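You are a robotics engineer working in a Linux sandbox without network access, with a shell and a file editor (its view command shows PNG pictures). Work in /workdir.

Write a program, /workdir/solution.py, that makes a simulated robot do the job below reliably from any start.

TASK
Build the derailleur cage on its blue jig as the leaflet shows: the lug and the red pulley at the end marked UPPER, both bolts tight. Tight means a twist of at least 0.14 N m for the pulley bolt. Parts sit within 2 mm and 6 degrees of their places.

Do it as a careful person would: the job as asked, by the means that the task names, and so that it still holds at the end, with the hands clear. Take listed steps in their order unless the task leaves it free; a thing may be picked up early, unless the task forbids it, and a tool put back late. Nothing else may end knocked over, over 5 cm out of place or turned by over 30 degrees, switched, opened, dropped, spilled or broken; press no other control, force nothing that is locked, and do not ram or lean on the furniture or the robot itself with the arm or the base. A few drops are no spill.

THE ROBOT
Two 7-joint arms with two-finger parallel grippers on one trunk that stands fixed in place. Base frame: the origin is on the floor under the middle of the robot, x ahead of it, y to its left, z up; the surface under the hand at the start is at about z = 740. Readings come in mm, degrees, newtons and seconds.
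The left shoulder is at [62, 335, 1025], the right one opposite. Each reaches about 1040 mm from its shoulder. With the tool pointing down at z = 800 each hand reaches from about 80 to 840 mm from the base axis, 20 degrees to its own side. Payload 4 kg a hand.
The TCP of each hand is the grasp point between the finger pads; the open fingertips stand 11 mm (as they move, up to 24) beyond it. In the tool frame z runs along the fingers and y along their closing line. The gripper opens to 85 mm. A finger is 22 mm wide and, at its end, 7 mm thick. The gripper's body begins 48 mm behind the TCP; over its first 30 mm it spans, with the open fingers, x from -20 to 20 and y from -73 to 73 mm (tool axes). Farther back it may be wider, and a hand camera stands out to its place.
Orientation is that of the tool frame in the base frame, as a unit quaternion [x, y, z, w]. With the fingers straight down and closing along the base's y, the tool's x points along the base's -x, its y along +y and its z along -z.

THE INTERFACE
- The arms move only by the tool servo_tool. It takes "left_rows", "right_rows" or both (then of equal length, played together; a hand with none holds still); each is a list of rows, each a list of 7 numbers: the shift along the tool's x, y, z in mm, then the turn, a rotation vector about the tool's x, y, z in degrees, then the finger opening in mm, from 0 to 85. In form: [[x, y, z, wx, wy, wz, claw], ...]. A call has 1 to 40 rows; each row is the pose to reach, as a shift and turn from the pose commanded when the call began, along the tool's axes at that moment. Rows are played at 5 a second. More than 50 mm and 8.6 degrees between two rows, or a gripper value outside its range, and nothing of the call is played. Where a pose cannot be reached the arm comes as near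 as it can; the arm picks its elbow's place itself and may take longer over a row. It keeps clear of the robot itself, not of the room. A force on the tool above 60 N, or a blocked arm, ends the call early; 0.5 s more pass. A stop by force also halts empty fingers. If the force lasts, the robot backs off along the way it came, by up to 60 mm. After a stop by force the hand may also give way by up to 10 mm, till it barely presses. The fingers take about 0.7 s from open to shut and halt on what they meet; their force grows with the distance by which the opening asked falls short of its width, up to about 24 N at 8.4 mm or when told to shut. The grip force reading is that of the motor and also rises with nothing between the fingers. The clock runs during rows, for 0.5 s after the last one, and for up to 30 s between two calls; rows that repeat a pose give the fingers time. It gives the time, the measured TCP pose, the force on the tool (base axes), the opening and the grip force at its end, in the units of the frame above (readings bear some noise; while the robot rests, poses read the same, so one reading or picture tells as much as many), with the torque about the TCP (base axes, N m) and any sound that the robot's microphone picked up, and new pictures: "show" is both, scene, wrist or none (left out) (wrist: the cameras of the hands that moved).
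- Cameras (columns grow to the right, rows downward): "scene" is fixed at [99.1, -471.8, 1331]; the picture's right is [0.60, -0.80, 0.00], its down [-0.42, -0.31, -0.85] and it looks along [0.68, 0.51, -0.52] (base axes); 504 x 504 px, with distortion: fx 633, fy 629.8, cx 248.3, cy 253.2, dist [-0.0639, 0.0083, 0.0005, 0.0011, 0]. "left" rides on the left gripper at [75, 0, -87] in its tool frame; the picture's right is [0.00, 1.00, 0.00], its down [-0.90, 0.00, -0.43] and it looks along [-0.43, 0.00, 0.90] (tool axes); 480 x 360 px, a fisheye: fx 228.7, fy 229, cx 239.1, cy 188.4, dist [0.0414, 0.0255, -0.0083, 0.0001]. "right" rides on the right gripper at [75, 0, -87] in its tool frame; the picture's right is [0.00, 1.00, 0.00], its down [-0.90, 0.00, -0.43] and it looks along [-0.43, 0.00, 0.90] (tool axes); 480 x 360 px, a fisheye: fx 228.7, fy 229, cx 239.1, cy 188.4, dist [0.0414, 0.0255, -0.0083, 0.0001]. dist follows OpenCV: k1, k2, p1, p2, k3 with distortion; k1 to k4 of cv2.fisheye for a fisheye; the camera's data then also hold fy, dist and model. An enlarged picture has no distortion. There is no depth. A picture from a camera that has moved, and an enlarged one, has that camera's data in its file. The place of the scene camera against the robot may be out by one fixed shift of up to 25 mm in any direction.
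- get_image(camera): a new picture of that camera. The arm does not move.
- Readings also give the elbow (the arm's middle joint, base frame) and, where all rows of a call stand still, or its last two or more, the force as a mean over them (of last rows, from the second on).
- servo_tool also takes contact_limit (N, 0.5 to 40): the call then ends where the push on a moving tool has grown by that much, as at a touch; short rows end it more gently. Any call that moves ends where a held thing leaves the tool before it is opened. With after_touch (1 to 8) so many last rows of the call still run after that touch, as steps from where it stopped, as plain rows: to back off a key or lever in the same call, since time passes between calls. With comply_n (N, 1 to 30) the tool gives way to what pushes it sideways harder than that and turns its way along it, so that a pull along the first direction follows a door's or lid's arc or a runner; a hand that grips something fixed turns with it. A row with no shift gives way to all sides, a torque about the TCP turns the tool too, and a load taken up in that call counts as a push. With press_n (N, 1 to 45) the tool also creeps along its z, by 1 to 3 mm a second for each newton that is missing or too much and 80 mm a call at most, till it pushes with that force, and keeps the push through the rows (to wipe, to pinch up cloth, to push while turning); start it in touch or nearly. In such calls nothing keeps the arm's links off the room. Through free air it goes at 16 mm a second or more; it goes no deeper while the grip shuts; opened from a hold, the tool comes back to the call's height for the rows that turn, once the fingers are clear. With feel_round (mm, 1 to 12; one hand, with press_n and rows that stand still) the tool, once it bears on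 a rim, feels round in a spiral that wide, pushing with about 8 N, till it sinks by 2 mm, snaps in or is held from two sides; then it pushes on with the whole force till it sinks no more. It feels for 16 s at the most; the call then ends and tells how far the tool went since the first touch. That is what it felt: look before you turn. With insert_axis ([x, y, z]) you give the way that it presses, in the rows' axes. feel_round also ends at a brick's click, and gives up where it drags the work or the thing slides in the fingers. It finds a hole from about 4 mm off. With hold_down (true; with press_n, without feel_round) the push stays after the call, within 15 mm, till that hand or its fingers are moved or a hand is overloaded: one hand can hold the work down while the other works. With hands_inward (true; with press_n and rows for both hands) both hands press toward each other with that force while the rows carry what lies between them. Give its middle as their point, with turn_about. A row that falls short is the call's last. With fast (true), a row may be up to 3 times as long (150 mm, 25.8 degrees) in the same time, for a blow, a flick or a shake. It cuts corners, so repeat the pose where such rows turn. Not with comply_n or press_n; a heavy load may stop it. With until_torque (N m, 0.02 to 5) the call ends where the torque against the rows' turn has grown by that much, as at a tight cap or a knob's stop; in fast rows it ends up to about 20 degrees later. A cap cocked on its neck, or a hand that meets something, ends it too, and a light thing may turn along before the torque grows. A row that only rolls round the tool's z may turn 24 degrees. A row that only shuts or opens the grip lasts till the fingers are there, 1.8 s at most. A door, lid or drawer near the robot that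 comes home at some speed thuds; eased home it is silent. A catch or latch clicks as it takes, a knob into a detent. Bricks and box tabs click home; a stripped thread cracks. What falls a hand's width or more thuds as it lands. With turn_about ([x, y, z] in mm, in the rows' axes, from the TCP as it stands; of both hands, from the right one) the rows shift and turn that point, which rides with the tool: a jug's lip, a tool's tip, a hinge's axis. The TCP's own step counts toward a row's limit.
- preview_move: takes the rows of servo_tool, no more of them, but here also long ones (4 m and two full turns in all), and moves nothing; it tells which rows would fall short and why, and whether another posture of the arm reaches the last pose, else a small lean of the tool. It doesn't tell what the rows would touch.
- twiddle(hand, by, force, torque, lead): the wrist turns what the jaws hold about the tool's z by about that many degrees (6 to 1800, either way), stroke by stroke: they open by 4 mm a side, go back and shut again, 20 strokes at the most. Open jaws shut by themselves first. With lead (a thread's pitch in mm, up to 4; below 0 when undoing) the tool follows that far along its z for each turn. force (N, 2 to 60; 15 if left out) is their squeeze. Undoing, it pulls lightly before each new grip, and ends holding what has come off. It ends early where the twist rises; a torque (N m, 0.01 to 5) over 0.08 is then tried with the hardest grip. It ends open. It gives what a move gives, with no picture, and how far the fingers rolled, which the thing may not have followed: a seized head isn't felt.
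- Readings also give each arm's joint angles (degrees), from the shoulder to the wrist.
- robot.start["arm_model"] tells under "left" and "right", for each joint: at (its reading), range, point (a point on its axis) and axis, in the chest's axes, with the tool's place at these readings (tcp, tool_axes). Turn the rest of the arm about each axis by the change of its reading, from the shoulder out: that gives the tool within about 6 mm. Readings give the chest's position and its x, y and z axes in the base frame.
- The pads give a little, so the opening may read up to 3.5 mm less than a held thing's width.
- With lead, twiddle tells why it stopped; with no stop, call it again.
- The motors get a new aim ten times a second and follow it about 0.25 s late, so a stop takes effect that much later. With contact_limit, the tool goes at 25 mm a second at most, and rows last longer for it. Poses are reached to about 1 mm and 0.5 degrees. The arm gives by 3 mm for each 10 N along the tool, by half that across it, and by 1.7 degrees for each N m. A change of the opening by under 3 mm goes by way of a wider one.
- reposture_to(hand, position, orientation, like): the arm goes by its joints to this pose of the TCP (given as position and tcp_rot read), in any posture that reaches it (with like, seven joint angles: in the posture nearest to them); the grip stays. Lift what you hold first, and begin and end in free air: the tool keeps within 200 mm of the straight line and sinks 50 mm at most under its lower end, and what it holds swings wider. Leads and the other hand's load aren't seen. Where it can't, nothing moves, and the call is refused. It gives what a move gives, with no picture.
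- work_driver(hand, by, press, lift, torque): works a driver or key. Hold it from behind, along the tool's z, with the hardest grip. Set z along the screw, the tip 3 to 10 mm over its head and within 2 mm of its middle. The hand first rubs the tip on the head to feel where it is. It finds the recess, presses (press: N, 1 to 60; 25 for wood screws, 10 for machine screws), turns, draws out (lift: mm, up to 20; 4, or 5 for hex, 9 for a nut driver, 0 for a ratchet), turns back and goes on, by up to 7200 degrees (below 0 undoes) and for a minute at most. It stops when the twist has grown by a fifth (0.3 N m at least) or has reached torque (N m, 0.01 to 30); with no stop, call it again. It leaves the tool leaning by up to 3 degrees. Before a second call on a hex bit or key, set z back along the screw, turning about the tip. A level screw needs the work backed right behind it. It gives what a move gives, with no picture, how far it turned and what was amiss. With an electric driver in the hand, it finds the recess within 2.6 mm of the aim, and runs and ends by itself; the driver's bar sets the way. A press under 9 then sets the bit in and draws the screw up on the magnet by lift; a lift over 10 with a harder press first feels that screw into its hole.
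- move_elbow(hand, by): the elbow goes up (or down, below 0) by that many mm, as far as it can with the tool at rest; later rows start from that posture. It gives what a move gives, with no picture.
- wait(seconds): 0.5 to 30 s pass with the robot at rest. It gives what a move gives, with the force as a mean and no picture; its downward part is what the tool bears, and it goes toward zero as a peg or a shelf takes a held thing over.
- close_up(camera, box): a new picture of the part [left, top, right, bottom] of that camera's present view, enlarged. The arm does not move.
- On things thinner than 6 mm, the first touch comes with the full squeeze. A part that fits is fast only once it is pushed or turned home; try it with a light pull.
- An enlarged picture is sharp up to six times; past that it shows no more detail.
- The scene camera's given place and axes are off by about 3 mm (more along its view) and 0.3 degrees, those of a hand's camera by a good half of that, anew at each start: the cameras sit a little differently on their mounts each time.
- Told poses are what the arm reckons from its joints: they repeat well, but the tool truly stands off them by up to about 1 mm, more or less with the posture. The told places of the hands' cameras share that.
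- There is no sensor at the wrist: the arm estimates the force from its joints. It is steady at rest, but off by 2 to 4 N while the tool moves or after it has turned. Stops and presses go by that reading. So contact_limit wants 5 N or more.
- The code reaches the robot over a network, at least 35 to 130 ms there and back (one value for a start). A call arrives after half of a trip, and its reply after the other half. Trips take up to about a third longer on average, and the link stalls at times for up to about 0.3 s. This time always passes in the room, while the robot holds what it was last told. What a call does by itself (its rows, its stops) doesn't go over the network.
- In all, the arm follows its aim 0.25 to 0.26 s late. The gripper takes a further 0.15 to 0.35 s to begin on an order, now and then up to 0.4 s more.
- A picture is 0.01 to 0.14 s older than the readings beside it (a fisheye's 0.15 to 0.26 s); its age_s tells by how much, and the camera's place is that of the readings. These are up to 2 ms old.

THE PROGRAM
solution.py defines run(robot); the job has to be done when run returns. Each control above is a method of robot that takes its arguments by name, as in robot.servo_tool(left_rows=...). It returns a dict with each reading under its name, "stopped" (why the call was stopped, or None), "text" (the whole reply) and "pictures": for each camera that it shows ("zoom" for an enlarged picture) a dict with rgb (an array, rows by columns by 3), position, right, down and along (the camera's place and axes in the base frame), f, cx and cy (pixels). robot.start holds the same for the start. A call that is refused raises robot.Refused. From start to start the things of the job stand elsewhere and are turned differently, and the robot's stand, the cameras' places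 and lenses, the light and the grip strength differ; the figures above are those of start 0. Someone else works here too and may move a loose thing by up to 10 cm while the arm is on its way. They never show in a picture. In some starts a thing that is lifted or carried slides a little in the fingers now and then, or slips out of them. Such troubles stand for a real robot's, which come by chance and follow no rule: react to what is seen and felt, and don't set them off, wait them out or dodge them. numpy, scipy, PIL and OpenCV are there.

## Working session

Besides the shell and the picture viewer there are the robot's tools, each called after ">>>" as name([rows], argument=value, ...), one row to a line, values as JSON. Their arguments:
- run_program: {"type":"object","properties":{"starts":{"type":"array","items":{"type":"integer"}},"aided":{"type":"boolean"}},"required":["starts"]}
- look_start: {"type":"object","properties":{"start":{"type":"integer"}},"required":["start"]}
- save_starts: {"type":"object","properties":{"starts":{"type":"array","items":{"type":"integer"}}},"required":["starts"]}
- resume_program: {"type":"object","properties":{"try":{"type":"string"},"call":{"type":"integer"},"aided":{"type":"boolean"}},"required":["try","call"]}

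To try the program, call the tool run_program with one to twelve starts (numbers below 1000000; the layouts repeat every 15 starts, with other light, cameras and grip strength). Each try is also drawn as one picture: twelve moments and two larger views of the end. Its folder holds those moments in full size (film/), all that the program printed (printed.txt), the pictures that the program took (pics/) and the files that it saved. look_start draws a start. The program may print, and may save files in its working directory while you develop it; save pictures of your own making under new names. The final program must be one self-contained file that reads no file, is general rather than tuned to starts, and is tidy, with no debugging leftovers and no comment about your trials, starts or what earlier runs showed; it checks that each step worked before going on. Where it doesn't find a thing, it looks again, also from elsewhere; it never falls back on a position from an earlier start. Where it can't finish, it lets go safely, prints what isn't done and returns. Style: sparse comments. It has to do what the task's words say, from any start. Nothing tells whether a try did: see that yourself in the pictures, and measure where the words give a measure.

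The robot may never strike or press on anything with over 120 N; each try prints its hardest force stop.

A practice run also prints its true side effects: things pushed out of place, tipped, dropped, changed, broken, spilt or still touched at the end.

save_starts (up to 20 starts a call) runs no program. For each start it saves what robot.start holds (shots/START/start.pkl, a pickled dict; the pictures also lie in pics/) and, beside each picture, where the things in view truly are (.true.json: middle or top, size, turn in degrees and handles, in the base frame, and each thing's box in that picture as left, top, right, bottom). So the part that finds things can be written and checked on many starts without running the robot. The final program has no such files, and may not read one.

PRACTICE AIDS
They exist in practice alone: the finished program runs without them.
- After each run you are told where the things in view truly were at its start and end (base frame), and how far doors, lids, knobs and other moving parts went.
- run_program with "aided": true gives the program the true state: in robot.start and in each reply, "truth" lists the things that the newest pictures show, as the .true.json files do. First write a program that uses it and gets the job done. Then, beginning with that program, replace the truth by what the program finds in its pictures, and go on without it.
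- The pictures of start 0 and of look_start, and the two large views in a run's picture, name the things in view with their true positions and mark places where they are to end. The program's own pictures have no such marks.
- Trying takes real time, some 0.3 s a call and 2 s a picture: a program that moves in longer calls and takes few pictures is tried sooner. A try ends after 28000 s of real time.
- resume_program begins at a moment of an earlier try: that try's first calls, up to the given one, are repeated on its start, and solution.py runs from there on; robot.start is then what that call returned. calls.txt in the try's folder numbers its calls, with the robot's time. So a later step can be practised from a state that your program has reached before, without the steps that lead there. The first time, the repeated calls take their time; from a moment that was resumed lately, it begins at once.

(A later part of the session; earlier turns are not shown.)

View /workdir/pics/a.png

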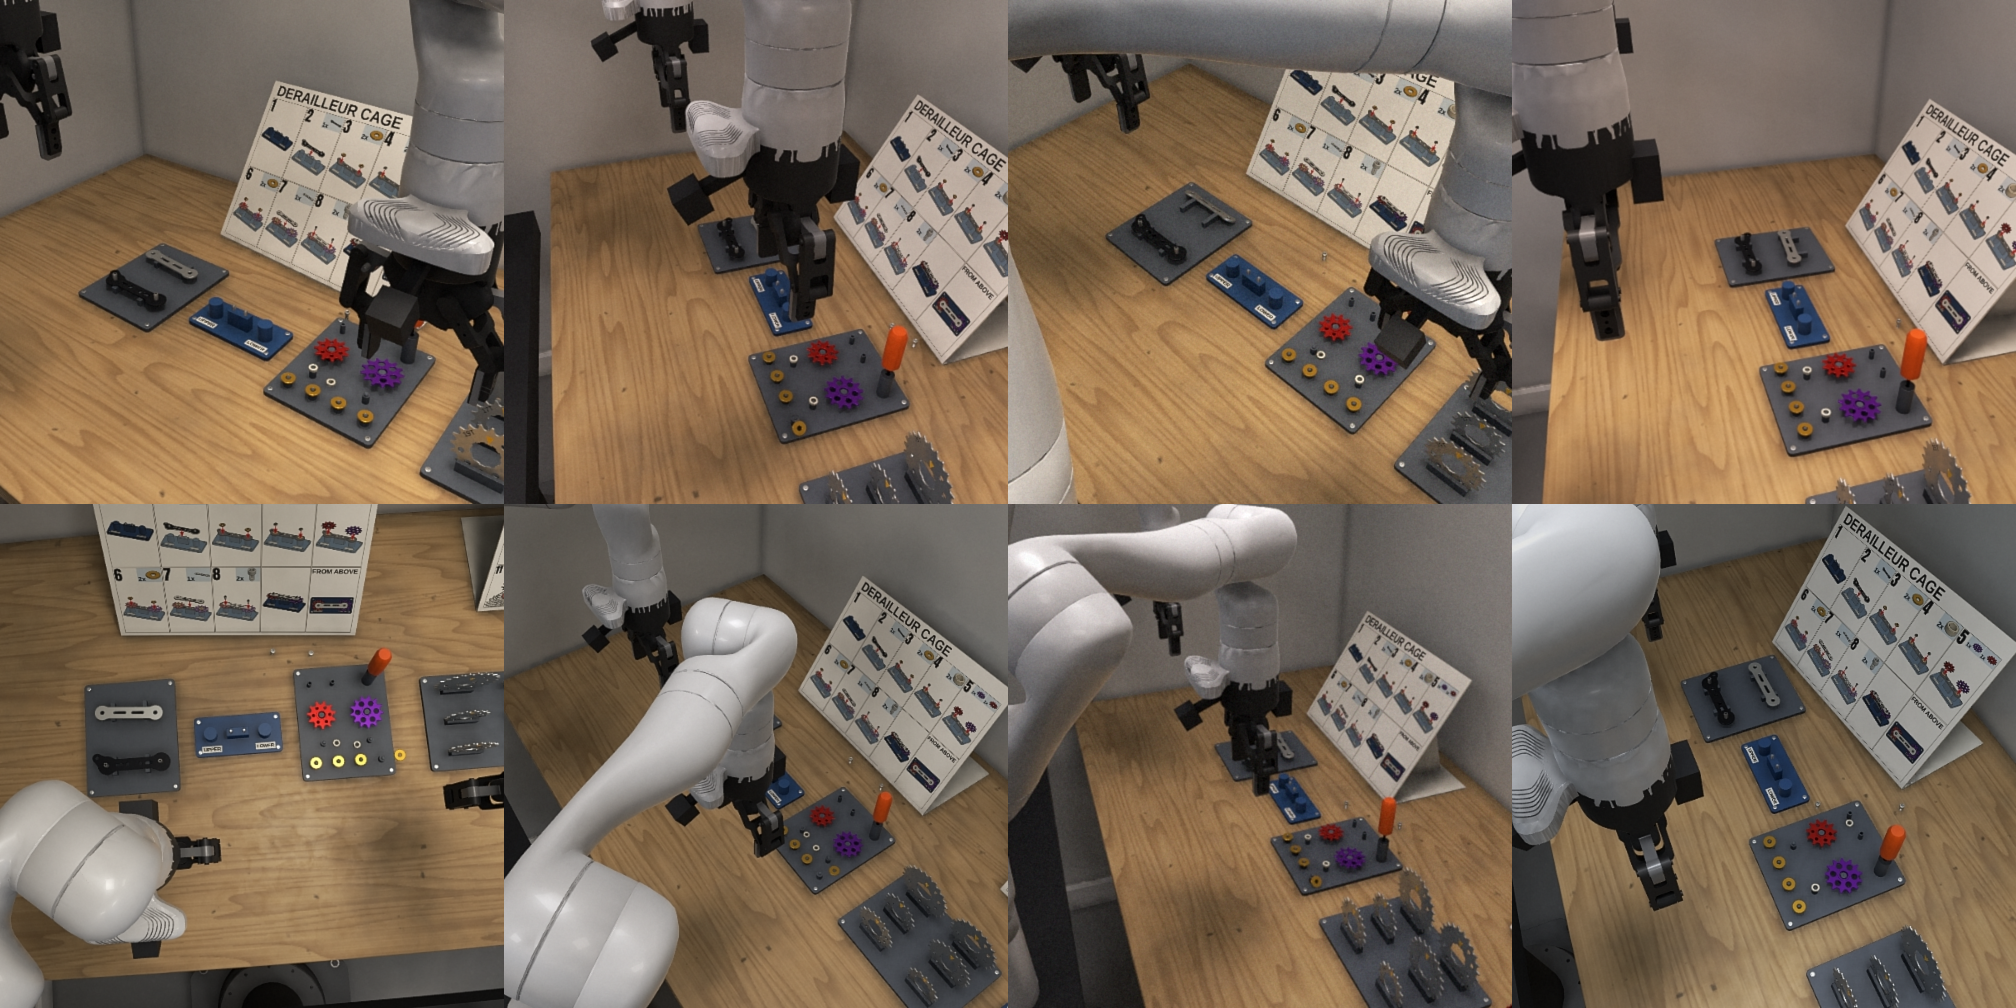

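View /workdir/pics/b.png

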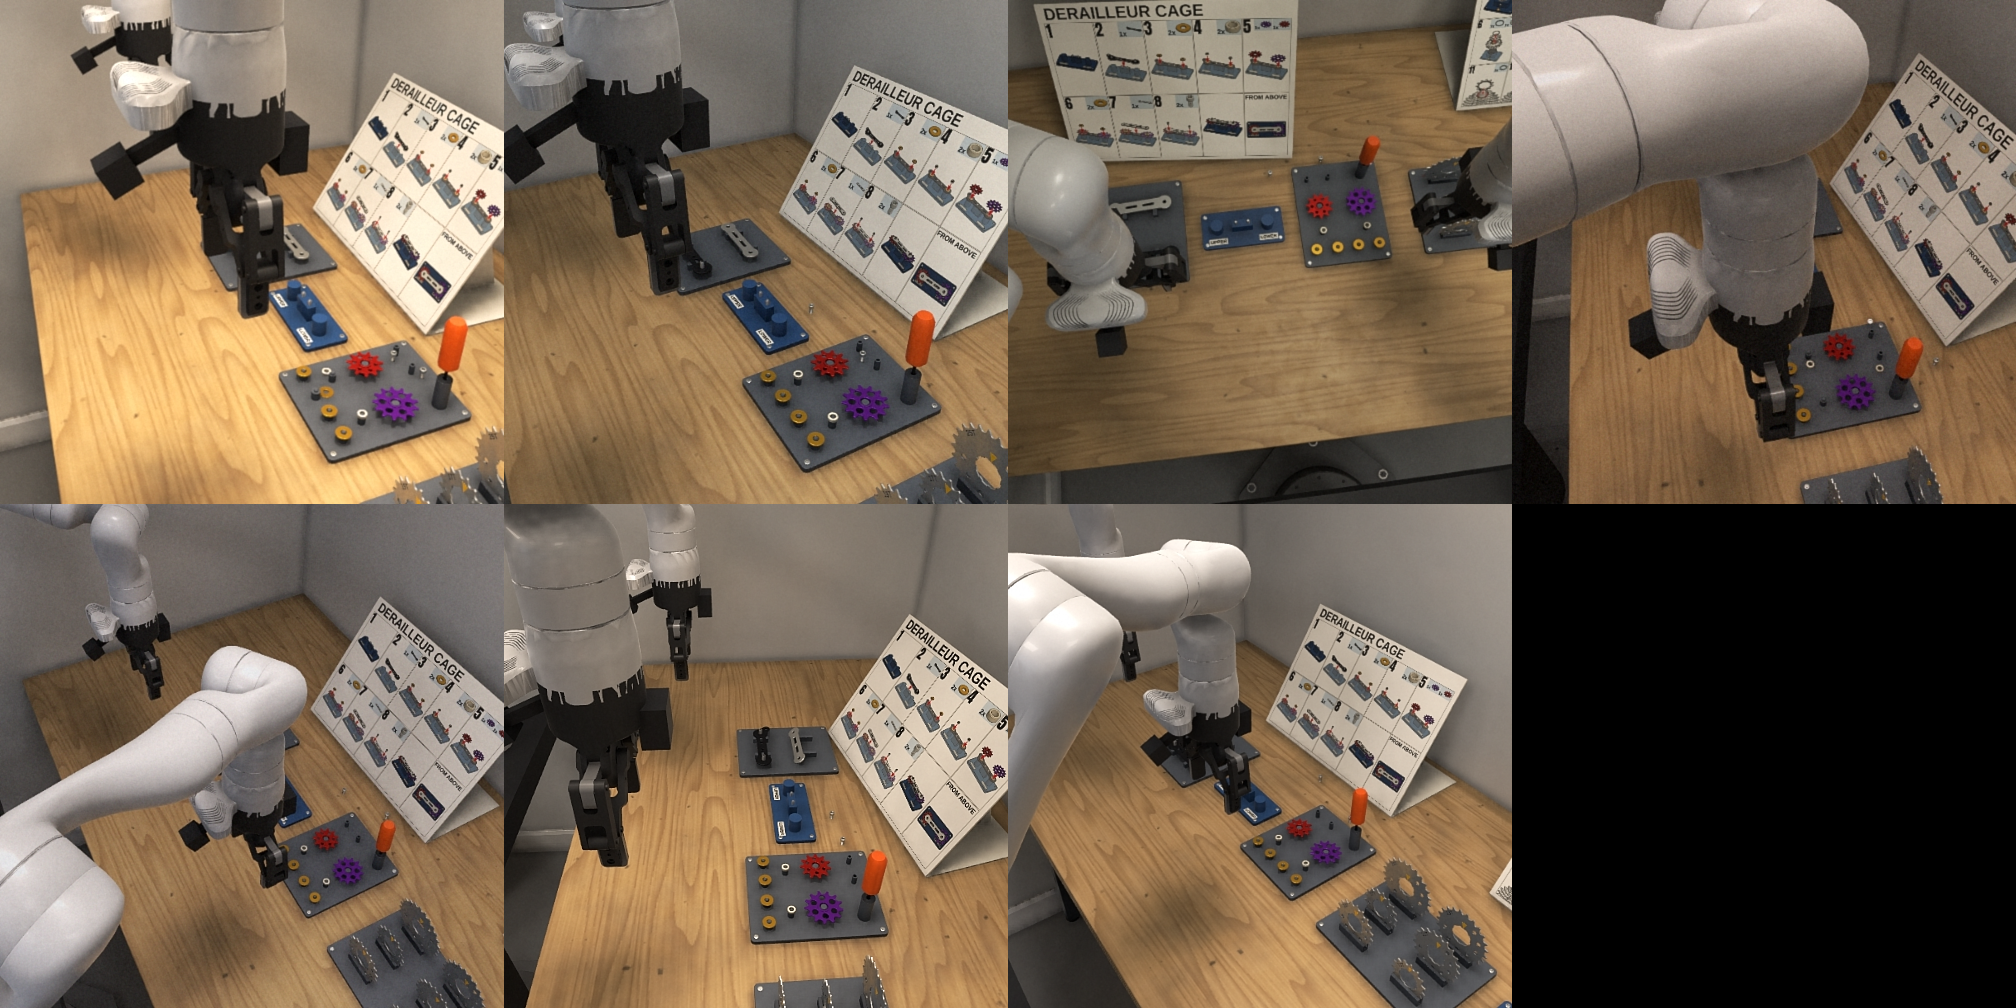

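```bash
cd /workdir; cat > solution.py <<'E'
def run(robot):
    for box in ([20,0,170,90],[150,0,300,90],[40,80,180,170],[160,80,300,170],[225,95,290,160],[185,185,285,275],[275,130,400,275]):
        r=robot.close_up(camera='scene',box=box)
        print({k:(v if k!='pictures' else {a:{c:(d if c!='rgb' else d.shape) for c,d in b.items()} for a,b in v.items()}) for k,v in r.items()})
E
```

```text
(no output)
```

>>> run_program(starts=[10])

```text
start 10: the program ran to its end; ended at 1 s after 7 calls; force stops 0; side effects: none; picture: runs/002_start10/film.png
truly, at the start (base frame, mm): outer cage plate middle [601.0, 314.0, 767.0], turned -90.0 degrees; inner cage plate middle [698.0, 314.0, 761.0], turned -87.0 degrees; upper pulley middle [658.0, -15.0, 762.0], turned -90.0 degrees; pulley bush middle [610.0, -15.0, 762.0], turned -90.0 degrees; dust shield middle [576.0, 2.0, 761.0], turned -90.0 degrees; dust shield middle [576.0, -74.0, 761.0], turned -90.0 degrees; lower pulley middle [658.0, -93.0, 762.0], turned -90.0 degrees; pulley bush middle [610.0, -95.0, 762.0], turned -90.0 degrees; dust shield middle [576.0, -36.0, 761.0], turned -90.0 degrees; dust shield middle [576.0, -112.0, 761.0], turned -89.0 degrees; pulley bolt middle [740.0, 66.0, 747.0], turned -81.0 degrees; pulley bolt middle [759.0, -34.0, 747.0], turned -26.0 degrees; nineteen tooth sprocket middle [578.0, -256.0, 788.0], turned 90.0 degrees; hex driver middle [718.0, -103.0, 815.0], turned -90.0 degrees; seventeen tooth sprocket middle [633.0, -256.0, 784.0], turned 90.0 degrees; twenty-five tooth sprocket middle [687.0, -257.0, 801.0], turned 90.0 degrees
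truly, at the end (base frame, mm): outer cage plate middle [601.0, 314.0, 767.0], turned -90.0 degrees; inner cage plate middle [698.0, 314.0, 761.0], turned -87.0 degrees; upper pulley middle [658.0, -15.0, 762.0], turned -90.0 degrees; pulley bush middle [610.0, -15.0, 762.0], turned -90.0 degrees; dust shield middle [576.0, 2.0, 761.0], turned -90.0 degrees; dust shield middle [576.0, -74.0, 761.0], turned -90.0 degrees; lower pulley middle [658.0, -93.0, 762.0], turned -90.0 degrees; pulley bush middle [610.0, -95.0, 762.0], turned -90.0 degrees; dust shield middle [576.0, -36.0, 761.0], turned -90.0 degrees; dust shield middle [576.0, -112.0, 761.0], turned -89.0 degrees; pulley bolt middle [740.0, 66.0, 747.0], turned -81.0 degrees; pulley bolt middle [759.0, -34.0, 747.0], turned -26.0 degrees; nineteen tooth sprocket middle [578.0, -256.0, 788.0], turned 90.0 degrees; hex driver middle [718.0, -103.0, 815.0], turned -90.0 degrees; seventeen tooth sprocket middle [633.0, -256.0, 784.0], turned 90.0 degrees; twenty-five tooth sprocket middle [687.0, -257.0, 801.0], turned 90.0 degrees
y': 851.1, 'age_s': 0.112, 'rgb': (504, 504, 3)}}}
{'stopped': None, 'text': '3.31 times; it has an f, cx and cy of its own', '3.31 times; it has an f, cx and cy of its own': '', 'pictures': {'zoom': {'position': array([ 311.5,  146.3, 1698.9]), 'right': array([-0.1165, -0.9932,  0.    ]), 'down': array([-0.9505,  0.1115, -0.2899]), 'along': array([ 0.2879, -0.0338, -0.9571]), 'f': 1843.9, 'cx': 330.9, 'cy': 868.7, 'age_s': 0.102, 'rgb': (504, 504, 3)}}}
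{'stopped': None, 'text': '3.52 times; it has an f, cx and cy of its own', '3.52 times; it has an f, cx and cy of its own': '', 'pictures': {'zoom': {'position': array([ 311.5,  146.3, 1698.9]), 'right': array([-0.1165, -0.9932,  0.    ]), 'down': array([-0.9505,  0.1115, -0.2899]), 'along': array([ 0.2879, -0.0338, -0.9571]), 'f': 1959.4, 'cx': 744.7, 'cy': 710.4, 'age_s': 0.116, 'rgb': (504, 504, 3)}}}
{'stopped': None, 'text': '3.57 times; it has an f, cx and cy of its own', '3.57 times; it has an f, cx and cy of its own': '', 'pictures': {'zoom': {'position': array([ 311.5,  146.3, 1698.9]), 'right': array([-0.1165, -0.9932,  0.    ]), 'down': array([-0.9505,  0.1115, -0.2899]), 'along': array([ 0.2879, -0.0338, -0.9571]), 'f': 1990.5, 'cx': 318.1, 'cy': 715.1, 'age_s': 0.119, 'rgb': (504, 504, 3)}}}
{'stopped': None, 'text': '7.63 times; it has an f, cx and cy of its own', '7.63 times; it has an f, cx and cy of its own': '', 'pictures': {'zoom': {'position': array([ 311.5,  146.3, 1698.9]), 'right': array([-0.1165, -0.9932,  0.    ]), 'down': array([-0.9505,  0.1115, -0.2899]), 'along': array([ 0.2879, -0.0338, -0.9571]), 'f': 4251.5, 'cx': 181.9, 'cy': 1219.6, 'age_s': 0.123, 'rgb': (504, 504, 3)}}}
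{'stopped': None, 'text': '5.03 times; it has an f, cx and cy of its own', '5.03 times; it has an f, cx and cy of its own': '', 'pictures': {'zoom': {'position': array([ 311.5,  146.3, 1698.9]), 'right': array([-0.1165, -0.9932,  0.    ]), 'down': array([-0.9505,  0.1115, -0.2899]), 'along': array([ 0.2879, -0.0338, -0.9571]), 'f': 2804.9, 'cx': 319.0, 'cy': 369.6, 'age_s': 0.103, 'rgb': (504, 504, 3)}}}
{'stopped': None, 'text': '3.44 times; it has an f, cx and cy of its own', '3.44 times; it has an f, cx and cy of its own': '', 'pictures': {'zoom': {'position': array([ 311.5,  146.3, 1698.9]), 'right': array([-0.1165, -0.9932,  0.    ]), 'down': array([-0.9505,  0.1115, -0.2899]), 'along': array([ 0.2879, -0.0338, -0.9571]), 'f': 1915.0, 'cx': -56.3, 'cy': 428.5, 'age_s': 0.107, 'rgb': (504, 504, 3)}}}
```

```bash
cd /workdir; ls -R runs/002_start10 | head -60; cat > mont.py <<'E'
import sys
from PIL import Image
out=sys.argv[1]; cols=int(sys.argv[2]); fs=sys.argv[3:]
ims=[Image.open(f).convert('RGB') for f in fs]
w=max(i.width for i in ims);h=max(i.height for i in ims)
W=Image.new('RGB',(w*cols,h*((len(ims)+cols-1)//cols)))
for k,i in enumerate(ims): W.paste(i,(w*(k%cols),h*(k//cols)))
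W.save(out)
E
python3 mont.py pics/a.png 4 runs/002_start10/pics/*zoom*.png; cat runs/002_start10/calls.txt
```

```text
runs/002_start10:
calls.txt
film
film.png
pics
printed.txt
solution.py

runs/002_start10/film:
00_0s.png
01_0s.png
02_0s.png
03_0s.png
04_0s.png
05_0s.png
06_1s.png
07_1s.png
08_1s.png
09_1s.png
10_1s.png
11_1s.png

runs/002_start10/pics:
000_left.json
000_left.png
000_right.json
000_right.png
000_scene.json
000_scene.png
001_zoom.json
001_zoom.png
002_zoom.json
002_zoom.png
003_zoom.json
003_zoom.png
004_zoom.json
004_zoom.png
005_zoom.json
005_zoom.png
006_zoom.json
006_zoom.png
007_zoom.json
007_zoom.png
1 0.1 s close_up
2 0.1 s close_up
3 0.2 s close_up
4 0.3 s close_up
5 0.4 s close_up
6 0.5 s close_up
7 0.5 s close_up
```

View /workdir/pics/a.png

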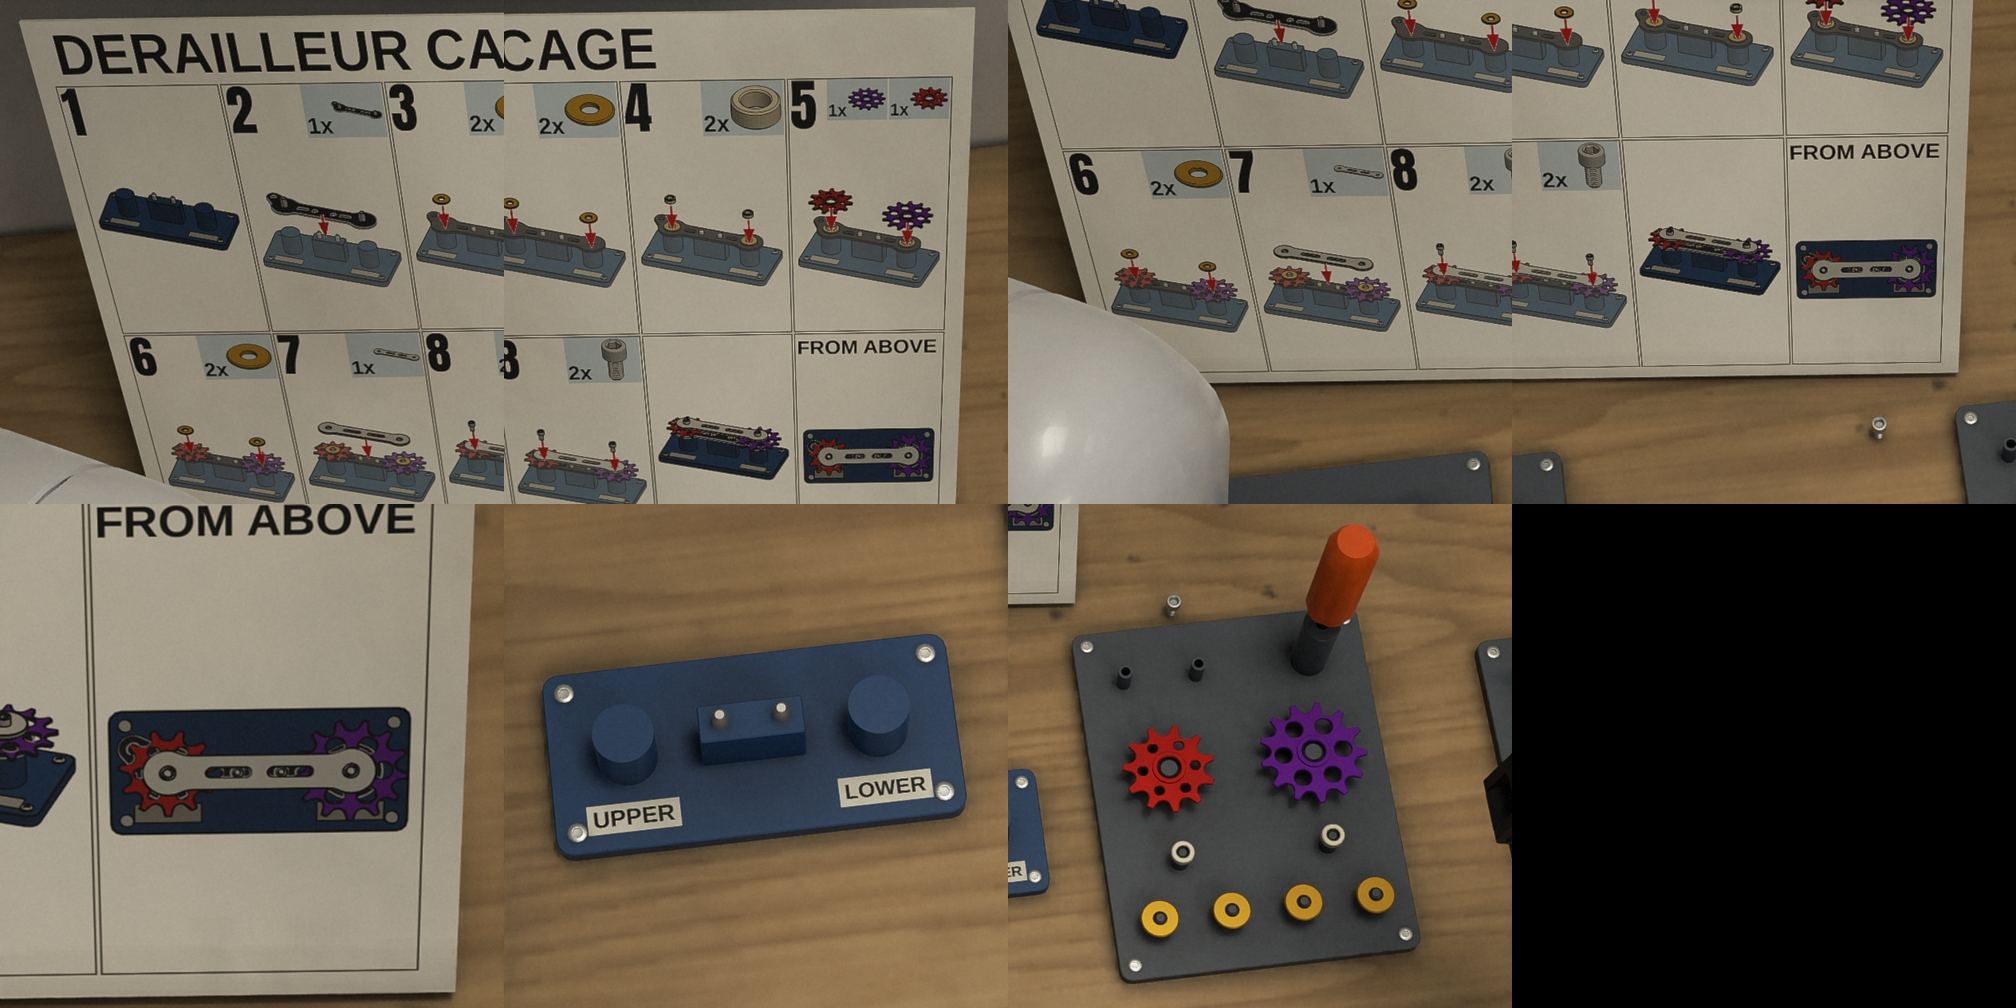

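```bash
cd /workdir; mkdir -p dev; cat > dev/base0.py <<'E'
import numpy as np, cv2, pickle
from scipy.spatial.transform import Rotation as Rot
np.set_printoptions(precision=2,suppress=True,linewidth=200)
DOWN=np.diag([-1.,1.,-1.])
def down(yaw=0.,lean=0.):
    return Rot.from_euler('z',yaw,degrees=True).as_matrix()@Rot.from_euler('y',-lean,degrees=True).as_matrix()@DOWN
class Arm:
    def __init__(s,robot,name):
        s.robot=robot;s.name=name;s.take(robot.start);s.claw=85.
    def take(s,r):
        s.r=r;n=s.name
        s.p=np.array(r[n+'_position'],float);s.R=Rot.from_quat(r[n+'_tcp_rot']).as_matrix()
        s.F=np.array(r[n+'_contact_force']);s.T=np.array(r[n+'_ft_torque']);s.open=r[n+'_opening'];s.q=r[n+'_joint angles']
        return r
    def rows(s,p,R,claw=None,step=45.,astep=8.):
        if claw is not None:s.claw=claw
        d=s.R.T@(np.array(p,float)-s.p);w=Rot.from_matrix(s.R.T@R).as_rotvec(degrees=True)
        n=int(max(1,np.ceil(np.linalg.norm(d)/step),np.ceil(np.linalg.norm(w)/astep)))
        return [[*map(float,d*k/n),*map(float,w*k/n),float(s.claw)] for k in range(1,n+1)]
    def play(s,rows,**kw):
        r=s.take(s.robot.servo_tool(**{s.name+'_rows':rows},**kw))
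        if r['stopped']:print('stopped',r['stopped'])
        return r
    def go(s,p,R=None,claw=None,step=45.,**kw):
        R=s.R if R is None else R
        rows=s.rows(p,R,claw,step)
        r=s.play(rows,**kw)
        print(s.name,'go',np.array(p),'err',s.p-p,Rot.from_matrix(R.T@s.R).as_rotvec(degrees=True),'F',s.F,'o',s.open,'q',s.q,'t',r['time_s'])
        return r
    def cam(s):
        c=s.robot.start['pictures'][s.name];st=s.robot.start
        R0=Rot.from_quat(st[s.name+'_tcp_rot']).as_matrix();p0=np.array(st[s.name+'_position'])
        A=R0.T@np.array([c['right'],c['down'],c['along']]).T
        return s.p+s.R@R0.T@(c['position']-p0),s.R@A,c
    def zoom(s,P,rad):
        o,A,c=s.cam();v=A.T@(np.array(P,float)-o);d=np.linalg.norm(v)
        th=np.arccos(v[2]/d);k=c['dist'];td=th*(1+k[0]*th**2+k[1]*th**4+k[2]*th**6+k[3]*th**8)
        u=v[:2]/np.linalg.norm(v[:2])*td*c['f']+[c['cx'],c['cy']];h=rad/d*c['f']
        box=[u[0]-h*4/3,u[1]-h,u[0]+h*4/3,u[1]+h]
        r=s.robot.close_up(camera=s.name,box=[float(b) for b in box]);z=r['pictures']['zoom']
        print('zoom',np.array(box),r['text'],{k:(v if k!='rgb' else v.shape) for k,v in z.items()})
        return z
E
cat > dev/e1.py <<'E'
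def run(robot):
    print(robot.start.get('truth'))
    L=Arm(robot,'left');R=Arm(robot,'right')
    L.go([601,314,830],down())
    L.go([601,314,830],down(),show='both')
    print(L.r['text'])
    L.zoom([601,314,765],55);L.zoom([601,360,765],22);L.zoom([601,314,765],22);L.zoom([601,270,765],22)
    L.go([698,314,830],down())
    L.zoom([698,314,762],55);L.zoom([698,345,762],25)
    L.go([500,400,950],down())
    R.go([630,130,950],down())
    R.go([630,130,840],down(),show='both')
    R.zoom([630,130,765],55);R.zoom([630,130,775],20)
    R.go([610,-15,830],down(),show='both')
    R.zoom([610,-15,762],15);R.zoom([576,2,762],15);R.zoom([658,-15,762],28)
    R.go([720,66,830],down(),show='both')
    R.zoom([740,66,747],15)
    R.zoom([718,-103,815],80)
    R.go([720,66,830],down(),claw=10)
    R.go([720,66,830],down(),show='wrist')
    R.zoom(R.p+[0,0,-15],25)
E
cat dev/base0.py dev/e1.py > solution.py
```

```text
(no output)
```

>>> run_program(starts=[10], aided=true)

```text
start 10: the program crashed; ended at 17 s after 21 calls; force stops 0; side effects: none; picture: runs/003_start10/film.png
truly, at the start (base frame, mm): outer cage plate middle [601.0, 314.0, 767.0], turned -90.0 degrees; inner cage plate middle [698.0, 314.0, 761.0], turned -87.0 degrees; upper pulley middle [658.0, -15.0, 762.0], turned -90.0 degrees; pulley bush middle [610.0, -15.0, 762.0], turned -90.0 degrees; dust shield middle [576.0, 2.0, 761.0], turned -90.0 degrees; dust shield middle [576.0, -74.0, 761.0], turned -90.0 degrees; lower pulley middle [658.0, -93.0, 762.0], turned -90.0 degrees; pulley bush middle [610.0, -95.0, 762.0], turned -90.0 degrees; dust shield middle [576.0, -36.0, 761.0], turned -90.0 degrees; dust shield middle [576.0, -112.0, 761.0], turned -89.0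 degrees; pulley bolt middle [740.0, 66.0, 747.0], turned -81.0 degrees; pulley bolt middle [759.0, -34.0, 747.0], turned -26.0 degrees; nineteen tooth sprocket middle [578.0, -256.0, 788.0], turned 90.0 degrees; hex driver middle [718.0, -103.0, 815.0], turned -90.0 degrees; seventeen tooth sprocket middle [633.0, -256.0, 784.0], turned 90.0 degrees; twenty-five tooth sprocket middle [687.0, -257.0, 801.0], turned 90.0 degrees
truly, at the end (base frame, mm): outer cage plate middle [601.0, 314.0, 767.0], turned -90.0 degrees; inner cage plate middle [698.0, 314.0, 761.0], turned -87.0 degrees; upper pulley middle [658.0, -15.0, 762.0], turned -90.0 degrees; pulley bush middle [610.0, -15.0, 762.0], turned -90.0 degrees; dust shield middle [576.0, 2.0, 761.0], turned -90.0 degrees; dust shield middle [576.0, -74.0, 761.0], turned -90.0 degrees; lower pulley middle [658.0, -93.0, 762.0], turned -90.0 degrees; pulley bush middle [610.0, -95.0, 762.0], turned -90.0 degrees; dust shield middle [576.0, -36.0, 761.0], turned -90.0 degrees; dust shield middle [576.0, -112.0, 761.0], turned -89.0 degrees; pulley bolt middle [740.0, 66.0, 747.0], turned -81.0 degrees; pulley bolt middle [759.0, -34.0, 747.0], turned -26.0 degrees; hex driver middle [718.0, -103.0, 815.0], turned -90.0 degrees; leaflet middle [886.0, 219.0, 873.0], turned -96.0 degrees; twenty-five tooth sprocket middle [687.0, -257.0, 801.0], turned 90.0 degrees; seventeen tooth sprocket middle [633.0, -256.0, 784.0], turned 90.0 degrees
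 cx and cy of its own {'position': array([550. , 121.5, 945.6]), 'right': array([0., 1., 0.]), 'down': array([ 0.9 , -0.  ,  0.44]), 'along': array([ 0.44,  0.  , -0.9 ]), 'f': 1679.8, 'cx': 167.3, 'cy': 266.8, 'age_s': 0.205, 'rgb': (480, 480, 3)}
right go [610 -15 830] err [-0.1  0.2  0.3] [-0.23 -0.11  0.11] F [ 3.  -0.9 -0.3] o 85.0 q [21.0, 57.0, -21.1, 58.0, 18.9, 67.8, 139.7] t 14.5
zoom [211.72 169.22 264.82 209.05] 7.83 times; it has an f, cx and cy of its own {'position': array([535. , -14.7, 916.6]), 'right': array([0., 1., 0.]), 'down': array([ 0.9 , -0.  ,  0.43]), 'along': array([ 0.43,  0.  , -0.9 ]), 'f': 1790.6, 'cx': 246.5, 'cy': 234.0, 'age_s': 0.189, 'rgb': (480, 480, 3)}
zoom [234.09 123.96 290.81 166.5 ] 7.83 times; it has an f, cx and cy of its own {'position': array([535. , -14.5, 916.7]), 'right': array([0., 1., 0.]), 'down': array([ 0.9 , -0.  ,  0.43]), 'along': array([ 0.43,  0.  , -0.9 ]), 'f': 1790.6, 'cx': 49.7, 'cy': 587.3, 'age_s': 0.192, 'rgb': (480, 480, 3)}
zoom [195.34 207.21 281.61 271.91] 5.29 times; it has an f, cx and cy of its own {'position': array([535. , -14.4, 916.7]), 'right': array([0., 1., 0.]), 'down': array([ 0.9 , -0.  ,  0.43]), 'along': array([ 0.43,  0.  , -0.9 ]), 'f': 1209.9, 'cx': 243.7, 'cy': -41.7, 'age_s': 0.196, 'rgb': (480, 480, 3)}
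right go [720  66 830] err [-35.3 -25.6  -1.9] [0.   0.   0.11] F [-0.5  0.7  0.2] o 85.0 q [30.3, 80.5, -18.3, 2.5, 18.2, 97.2, 148.8] t 16.5
zoom [245.38 220.98 288.14 253.05] 7.83 times; it has an f, cx and cy of its own {'position': array([610.1,  40.6, 915.3]), 'right': array([ 0.,  1., -0.]), 'down': array([ 0.9 , -0.  ,  0.43]), 'along': array([ 0.43, -0.  , -0.9 ]), 'f': 1790.6, 'cx': 15.6, 'cy': -150.4, 'age_s': 0.216, 'rgb': (480, 480, 3)}
Traceback (most recent call last):
  File "solution.py", line 60, in run
    R.zoom([718,-103,815],80)
    ~~~~~~^^^^^^^^^^^^^^^^^^^
  File "solution.py", line 40, in zoom
    r=s.robot.close_up(camera=s.name,box=[float(b) for b in box]);z=r['pictures']['zoom']
Refused: -66.53039716795884 is not a number from 0 to 480
```

```bash
cd /workdir; cut -c1-260 runs/003_start10/printed.txt | head -48; python3 mont.py pics/a.png 4 runs/003_start10/pics/*zoom*.png
```

```text
[{'name': 'outer cage plate', 'centre': [601.0, 314.0, 767.0], 'size': [133.0, 38.0, 14.0], 'yaw': -90.0, 'tilt': 0, 'foot_top_z': [760.0, 774.0]}, {'name': 'inner cage plate', 'centre': [698.0, 314.0, 761.0], 'size': [118.0, 26.0, 3.0], 'yaw': -87.0, 'tilt': 
left go [601 314 830] err [ 0.2 -0.2 -0.6] [ 0.    0.11 -0.11] F [ 0.4 -1.1 -0.6] o 85.0 q [-21.7, 52.3, -44.2, 82.1, 38.8, 61.5, 149.8] t 2.1
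left go [601 314 830] err [0.3 0.2 0.2] [ 0.    0.   -0.11] F [ 0.5 -0.7 -0.6] o 85.0 q [-21.7, 52.1, -44.2, 82.3, 38.8, 61.4, 149.7] t 2.9
time_s: 2.9
left_position: [601.3, 314.2, 830.2]
left_tcp_rot: [-0.001, 1.0, 0.0, 0.0]
left_contact_force: [0.5, -0.7, -0.6]
left_ft_torque: [0.01, -0.06, -0.13]
left_opening: 85.0
left_grasp_force: 0.0
left_joint angles: [-21.7, 52.1, -44.2, 82.3, 38.8, 61.4, 149.7]
left_elbow: [363.1, 458.0, 1287.1]
right_position: [519.5, -159.0, 1007.1]
right_tcp_rot: [-0.001, 1.0, 0.001, 0.0]
right_contact_force: [0.2, 0.8, -0.8]
right_ft_torque: [-0.16, -0.08, 0.18]
right_opening: 85.0
right_grasp_force: 0.1
right_joint angles: [-3.8, 32.1, -41.1, 78.2, 20.9, 77.2, 142.6]
right_elbow: [279.1, -352.1, 1383.1]
left joints allow a turn about the tool's z of: [40.0, -360.0]
chest position: [0.2, -0.2, 1024.8]
chest axes: [[1.0, 0.0, 0.0], [0.0, 1.0, 0.0], [0.0, 0.0, 1.0]]
zoom [138.43 117.46 336.21 265.8 ] 2.22 times; it has an f, cx and cy of its own {'position': array([525.7, 314.8, 917.2]), 'right': array([-0.,  1., -0.]), 'down': array([0.9 , 0.  , 0.43]), 'along': array([ 0.43,  0.  , -0.9 ]), 'f': 507.0, 'cx': 244.7, 'cy'
zoom [259.92 163.   336.4  220.35] 5.83 times; it has an f, cx and cy of its own {'position': array([525.7, 314.8, 917.2]), 'right': array([-0.,  1., -0.]), 'down': array([0.9 , 0.  , 0.43]), 'along': array([ 0.43,  0.  , -0.9 ]), 'f': 1332.3, 'cx': -121.6, 'c
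zoom [197.76 161.97 276.88 221.3 ] 5.98 times; it has an f, cx and cy of its own {'position': array([525.7, 314.8, 917.3]), 'right': array([-0.,  1., -0.]), 'down': array([0.9 , 0.  , 0.43]), 'along': array([ 0.43,  0.  , -0.9 ]), 'f': 1366.9, 'cx': 250.4, 'cy
zoom [140.94 162.8  217.41 220.15] 5.81 times; it has an f, cx and cy of its own {'position': array([525.7, 314.8, 917.3]), 'right': array([-0.,  1., -0.]), 'down': array([0.9 , 0.  , 0.43]), 'along': array([ 0.43,  0.  , -0.9 ]), 'f': 1328.3, 'cx': 605.9, 'cy
left go [698 314 830] err [-0.9 -1.  -0.2] [0.11 0.23 0.  ] F [-0.2 -0.6 -0.8] o 85.0 q [-14.3, 62.5, -42.6, 55.7, 38.6, 74.0, 158.7] t 4.4
zoom [141.93 118.97 336.3  264.75] 2.26 times; it has an f, cx and cy of its own {'position': array([621.9, 313.5, 917.2]), 'right': array([-0.,  1., -0.]), 'down': array([0.9 , 0.  , 0.43]), 'along': array([ 0.43, -0.  , -0.9 ]), 'f': 516.9, 'cx': 239.8, 'cy'
zoom [236.34 159.24 323.32 224.47] 5.27 times; it has an f, cx and cy of its own {'position': array([621.9, 313.7, 917.4]), 'right': array([-0.,  1., -0.]), 'down': array([0.9 , 0.  , 0.43]), 'along': array([ 0.43,  0.  , -0.9 ]), 'f': 1205.0, 'cx': 14.7, 'cy'
left go [500 400 950] err [0.9 0.9 0.1] [-0.11 -0.23  0.34] F [ 1.  -0.9 -0.5] o 85.0 q [-42.9, 33.8, -53.3, 93.6, 29.1, 67.3, 163.0] t 7.1
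right go [630 130 950] err [-15.5 -39.9   7.1] [-0.23 -0.11 -0.11] F [ 0.7  0.3 -1.2] o 85.0 q [36.8, 70.7, -30.9, 1.7, 30.5, 107.6, 142.4] t 9.9
right go [630 130 840] err [-4.6 -8.4 19.4] [-0.23 -0.57  0.  ] F [0.3 0.3 1.5] o 85.0 q [38.4, 78.2, -18.3, 2.0, 18.4, 99.4, 141.0] t 12.3
zoom [163.42 116.24 333.02 243.44] 2.63 times; it has an f, cx and cy of its own {'position': array([550. , 121.5, 945.6]), 'right': array([0., 1., 0.]), 'down': array([ 0.9 , -0.  ,  0.44]), 'along': array([ 0.44,  0.  , -0.9 ]), 'f': 602.1, 'cx': 211.9, 'cy'
zoom [216.38 160.52 281.02 209.01] 7.34 times; it has an f, cx and cy of its own {'position': array([550. , 121.5, 945.6]), 'right': array([0., 1., 0.]), 'down': array([ 0.9 , -0.  ,  0.44]), 'along': array([ 0.44,  0.  , -0.9 ]), 'f': 1679.8, 'cx': 167.3, 'cy
right go [610 -15 830] err [-0.1  0.2  0.3] [-0.23 -0.11  0.11] F [ 3.  -0.9 -0.3] o 85.0 q [21.0, 57.0, -21.1, 58.0, 18.9, 67.8, 139.7] t 14.5
zoom [211.72 169.22 264.82 209.05] 7.83 times; it has an f, cx and cy of its own {'position': array([535. , -14.7, 916.6]), 'right': array([0., 1., 0.]), 'down': array([ 0.9 , -0.  ,  0.43]), 'along': array([ 0.43,  0.  , -0.9 ]), 'f': 1790.6, 'cx': 246.5, 'cy
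zoom [234.09 123.96 290.81 166.5 ] 7.83 times; it has an f, cx and cy of its own {'position': array([535. , -14.5, 916.7]), 'right': array([0., 1., 0.]), 'down': array([ 0.9 , -0.  ,  0.43]), 'along': array([ 0.43,  0.  , -0.9 ]), 'f': 1790.6, 'cx': 49.7, 'cy'
zoom [195.34 207.21 281.61 271.91] 5.29 times; it has an f, cx and cy of its own {'position': array([535. , -14.4, 916.7]), 'right': array([0., 1., 0.]), 'down': array([ 0.9 , -0.  ,  0.43]), 'along': array([ 0.43,  0.  , -0.9 ]), 'f': 1209.9, 'cx': 243.7, 'cy
right go [720  66 830] err [-35.3 -25.6  -1.9] [0.   0.   0.11] F [-0.5  0.7  0.2] o 85.0 q [30.3, 80.5, -18.3, 2.5, 18.2, 97.2, 148.8] t 16.5
zoom [245.38 220.98 288.14 253.05] 7.83 times; it has an f, cx and cy of its own {'position': array([610.1,  40.6, 915.3]), 'right': array([ 0.,  1., -0.]), 'down': array([ 0.9 , -0.  ,  0.43]), 'along': array([ 0.43, -0.  , -0.9 ]), 'f': 1790.6, 'cx': 15.6, '
Traceback (most recent call last):
  File "solution.py", line 60, in run
    R.zoom([718,-103,815],80)
```

View /workdir/pics/a.png

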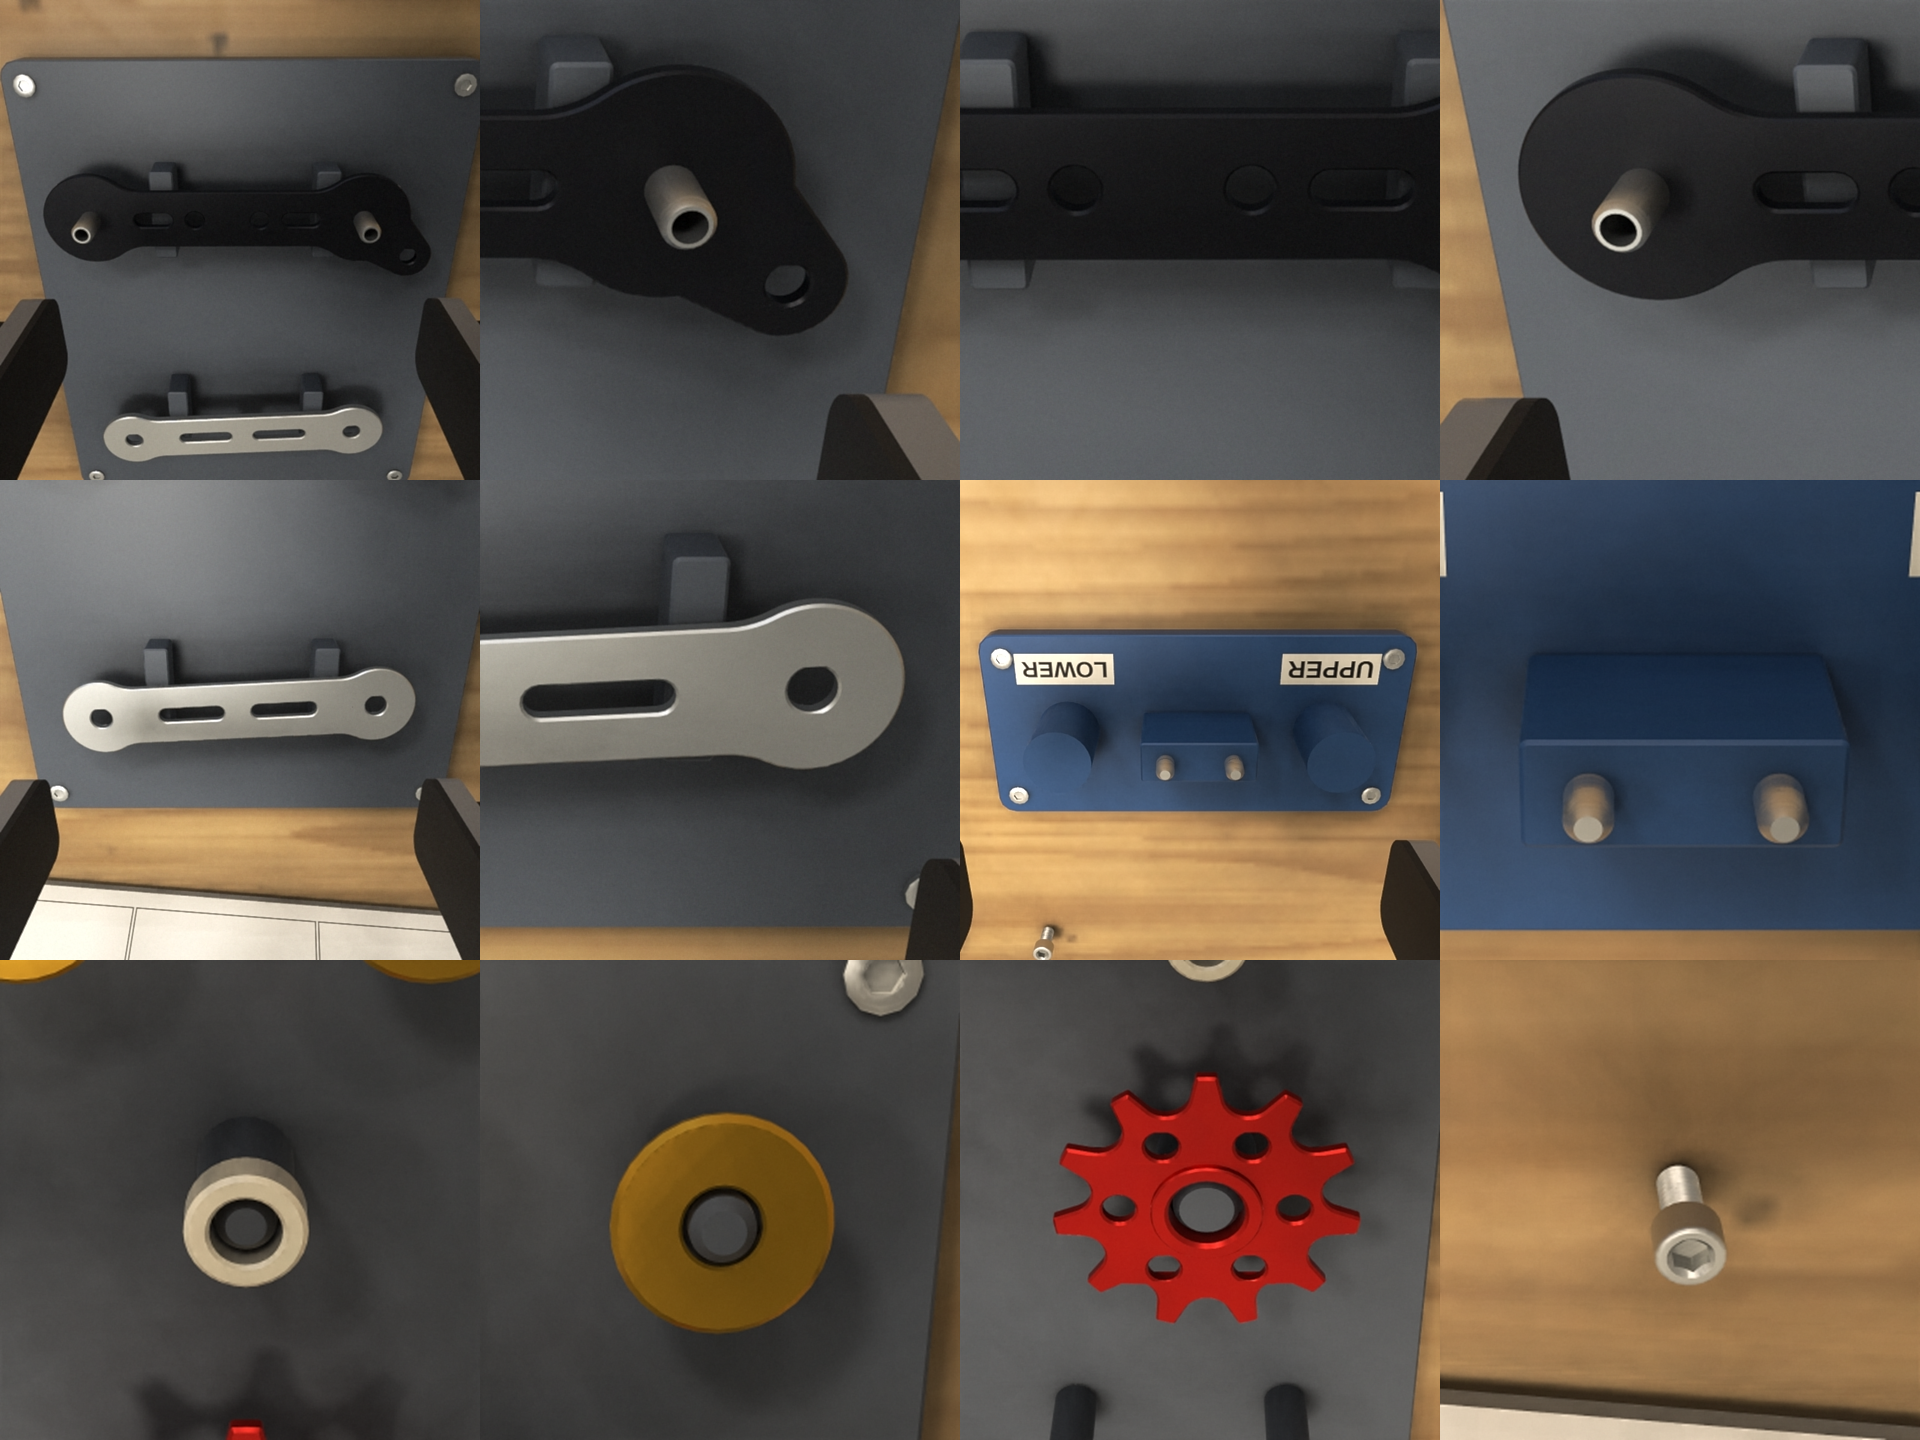

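```bash
cd /workdir; python3 - <<'E'
s=open('dev/base0.py').read()
s=s.replace("box=[u[0]-h*4/3,u[1]-h,u[0]+h*4/3,u[1]+h]","box=np.clip([u[0]-h,u[1]-h,u[0]+h,u[1]+h],0,[480,360,480,360])")
s=s.replace("print('zoom',np.array(box),r['text'],{k:(v if k!='rgb' else v.shape) for k,v in z.items()})","LOG.append((s.name,s.r['text'],z));pickle.dump(LOG,open('log.pkl','wb'))")
s=s.replace("class Arm","LOG=[]\nclass Arm")
open('dev/base0.py','w').write(s)
E
cat > dev/e1.py <<'E'
import time
def run(robot):
    L=Arm(robot,'left');R=Arm(robot,'right')
    R.go([470,-40,850],down())
    L.go([470,150,870],down(-90+360-180,0))
    L.go([470,190,840],down(90,-0)@Rot.from_euler('y',0,degrees=True).as_matrix())
    for c in (85,60,40,20,8,0):
        t=time.time()
        R.go([470,-40,850],down(),claw=c);R.take(robot.wait(seconds=0.5));t1=time.time()
        z=R.zoom(R.p+[0,0,-10],max(c/2+12,22));print(t1-t,time.time()-t1,z['position'],z['right']*100,z['along']*100)
    R.go([470,-40,775],down(),claw=30)
    R.go([470,-40,770],down(),claw=30)
    r=R.play([[0,0,k*0.5,0,0,0,30] for k in range(1,25)],contact_limit=5);print(r['text'])
    for k in range(3):
        R.take(robot.wait(seconds=0.5));print(R.p,R.F,R.T)
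    for k in range(4):
        R.play([[0,0,-0.5,0,0,0,30]]*3);print(R.p,R.F,R.T)
    for k in range(8):
        R.play([[0,0,0.5,0,0,0,30]]*3);print(R.p,R.F,R.T)
    R.zoom(R.p+[0,0,-15],28)
    for lean in (-25,-12,12,25):
        R.go([470,-40,780],down(0,lean))
        R.go([470,-40,772],down(0,lean))
        d=R.R.T@[0,0,-1]
        r=R.play([[*(d*k*0.5),0,0,0,30] for k in range(1,30)],contact_limit=5);print(lean,R.p,R.F)
        R.take(robot.wait(seconds=0.5));print(R.p,R.F,R.T)
        R.zoom(R.p+[0,0,-15],28)
        R.go(R.p+[0,0,10])
    for c in (10,60,85):
        R.go([470,-40,780],down(0,0),claw=c)
        R.go([470,-40,768],down(0,0))
        r=R.play([[0,0,k*0.5,0,0,0,c] for k in range(1,41)],contact_limit=5);print(c,R.p,R.F)
        R.go(R.p+[0,0,20])
    R.go([470,-60,850],down(),claw=30)
    L.go([470,190,870],down(180,0))
    L.go([470,190,870],down(270,0))
    L.go([470,80,850],down(270,40),show='both')
    L.zoom(R.p+[0,0,0],40)
    L.zoom(R.p+[0,0,60],130)
    R.go([470,-60,850],down(90),claw=30)
    L.zoom(R.p+[0,0,0],40)
    L.zoom(R.p+[0,0,60],130)
E
cat dev/base0.py dev/e1.py > solution.py
```

```text
(no output)
```

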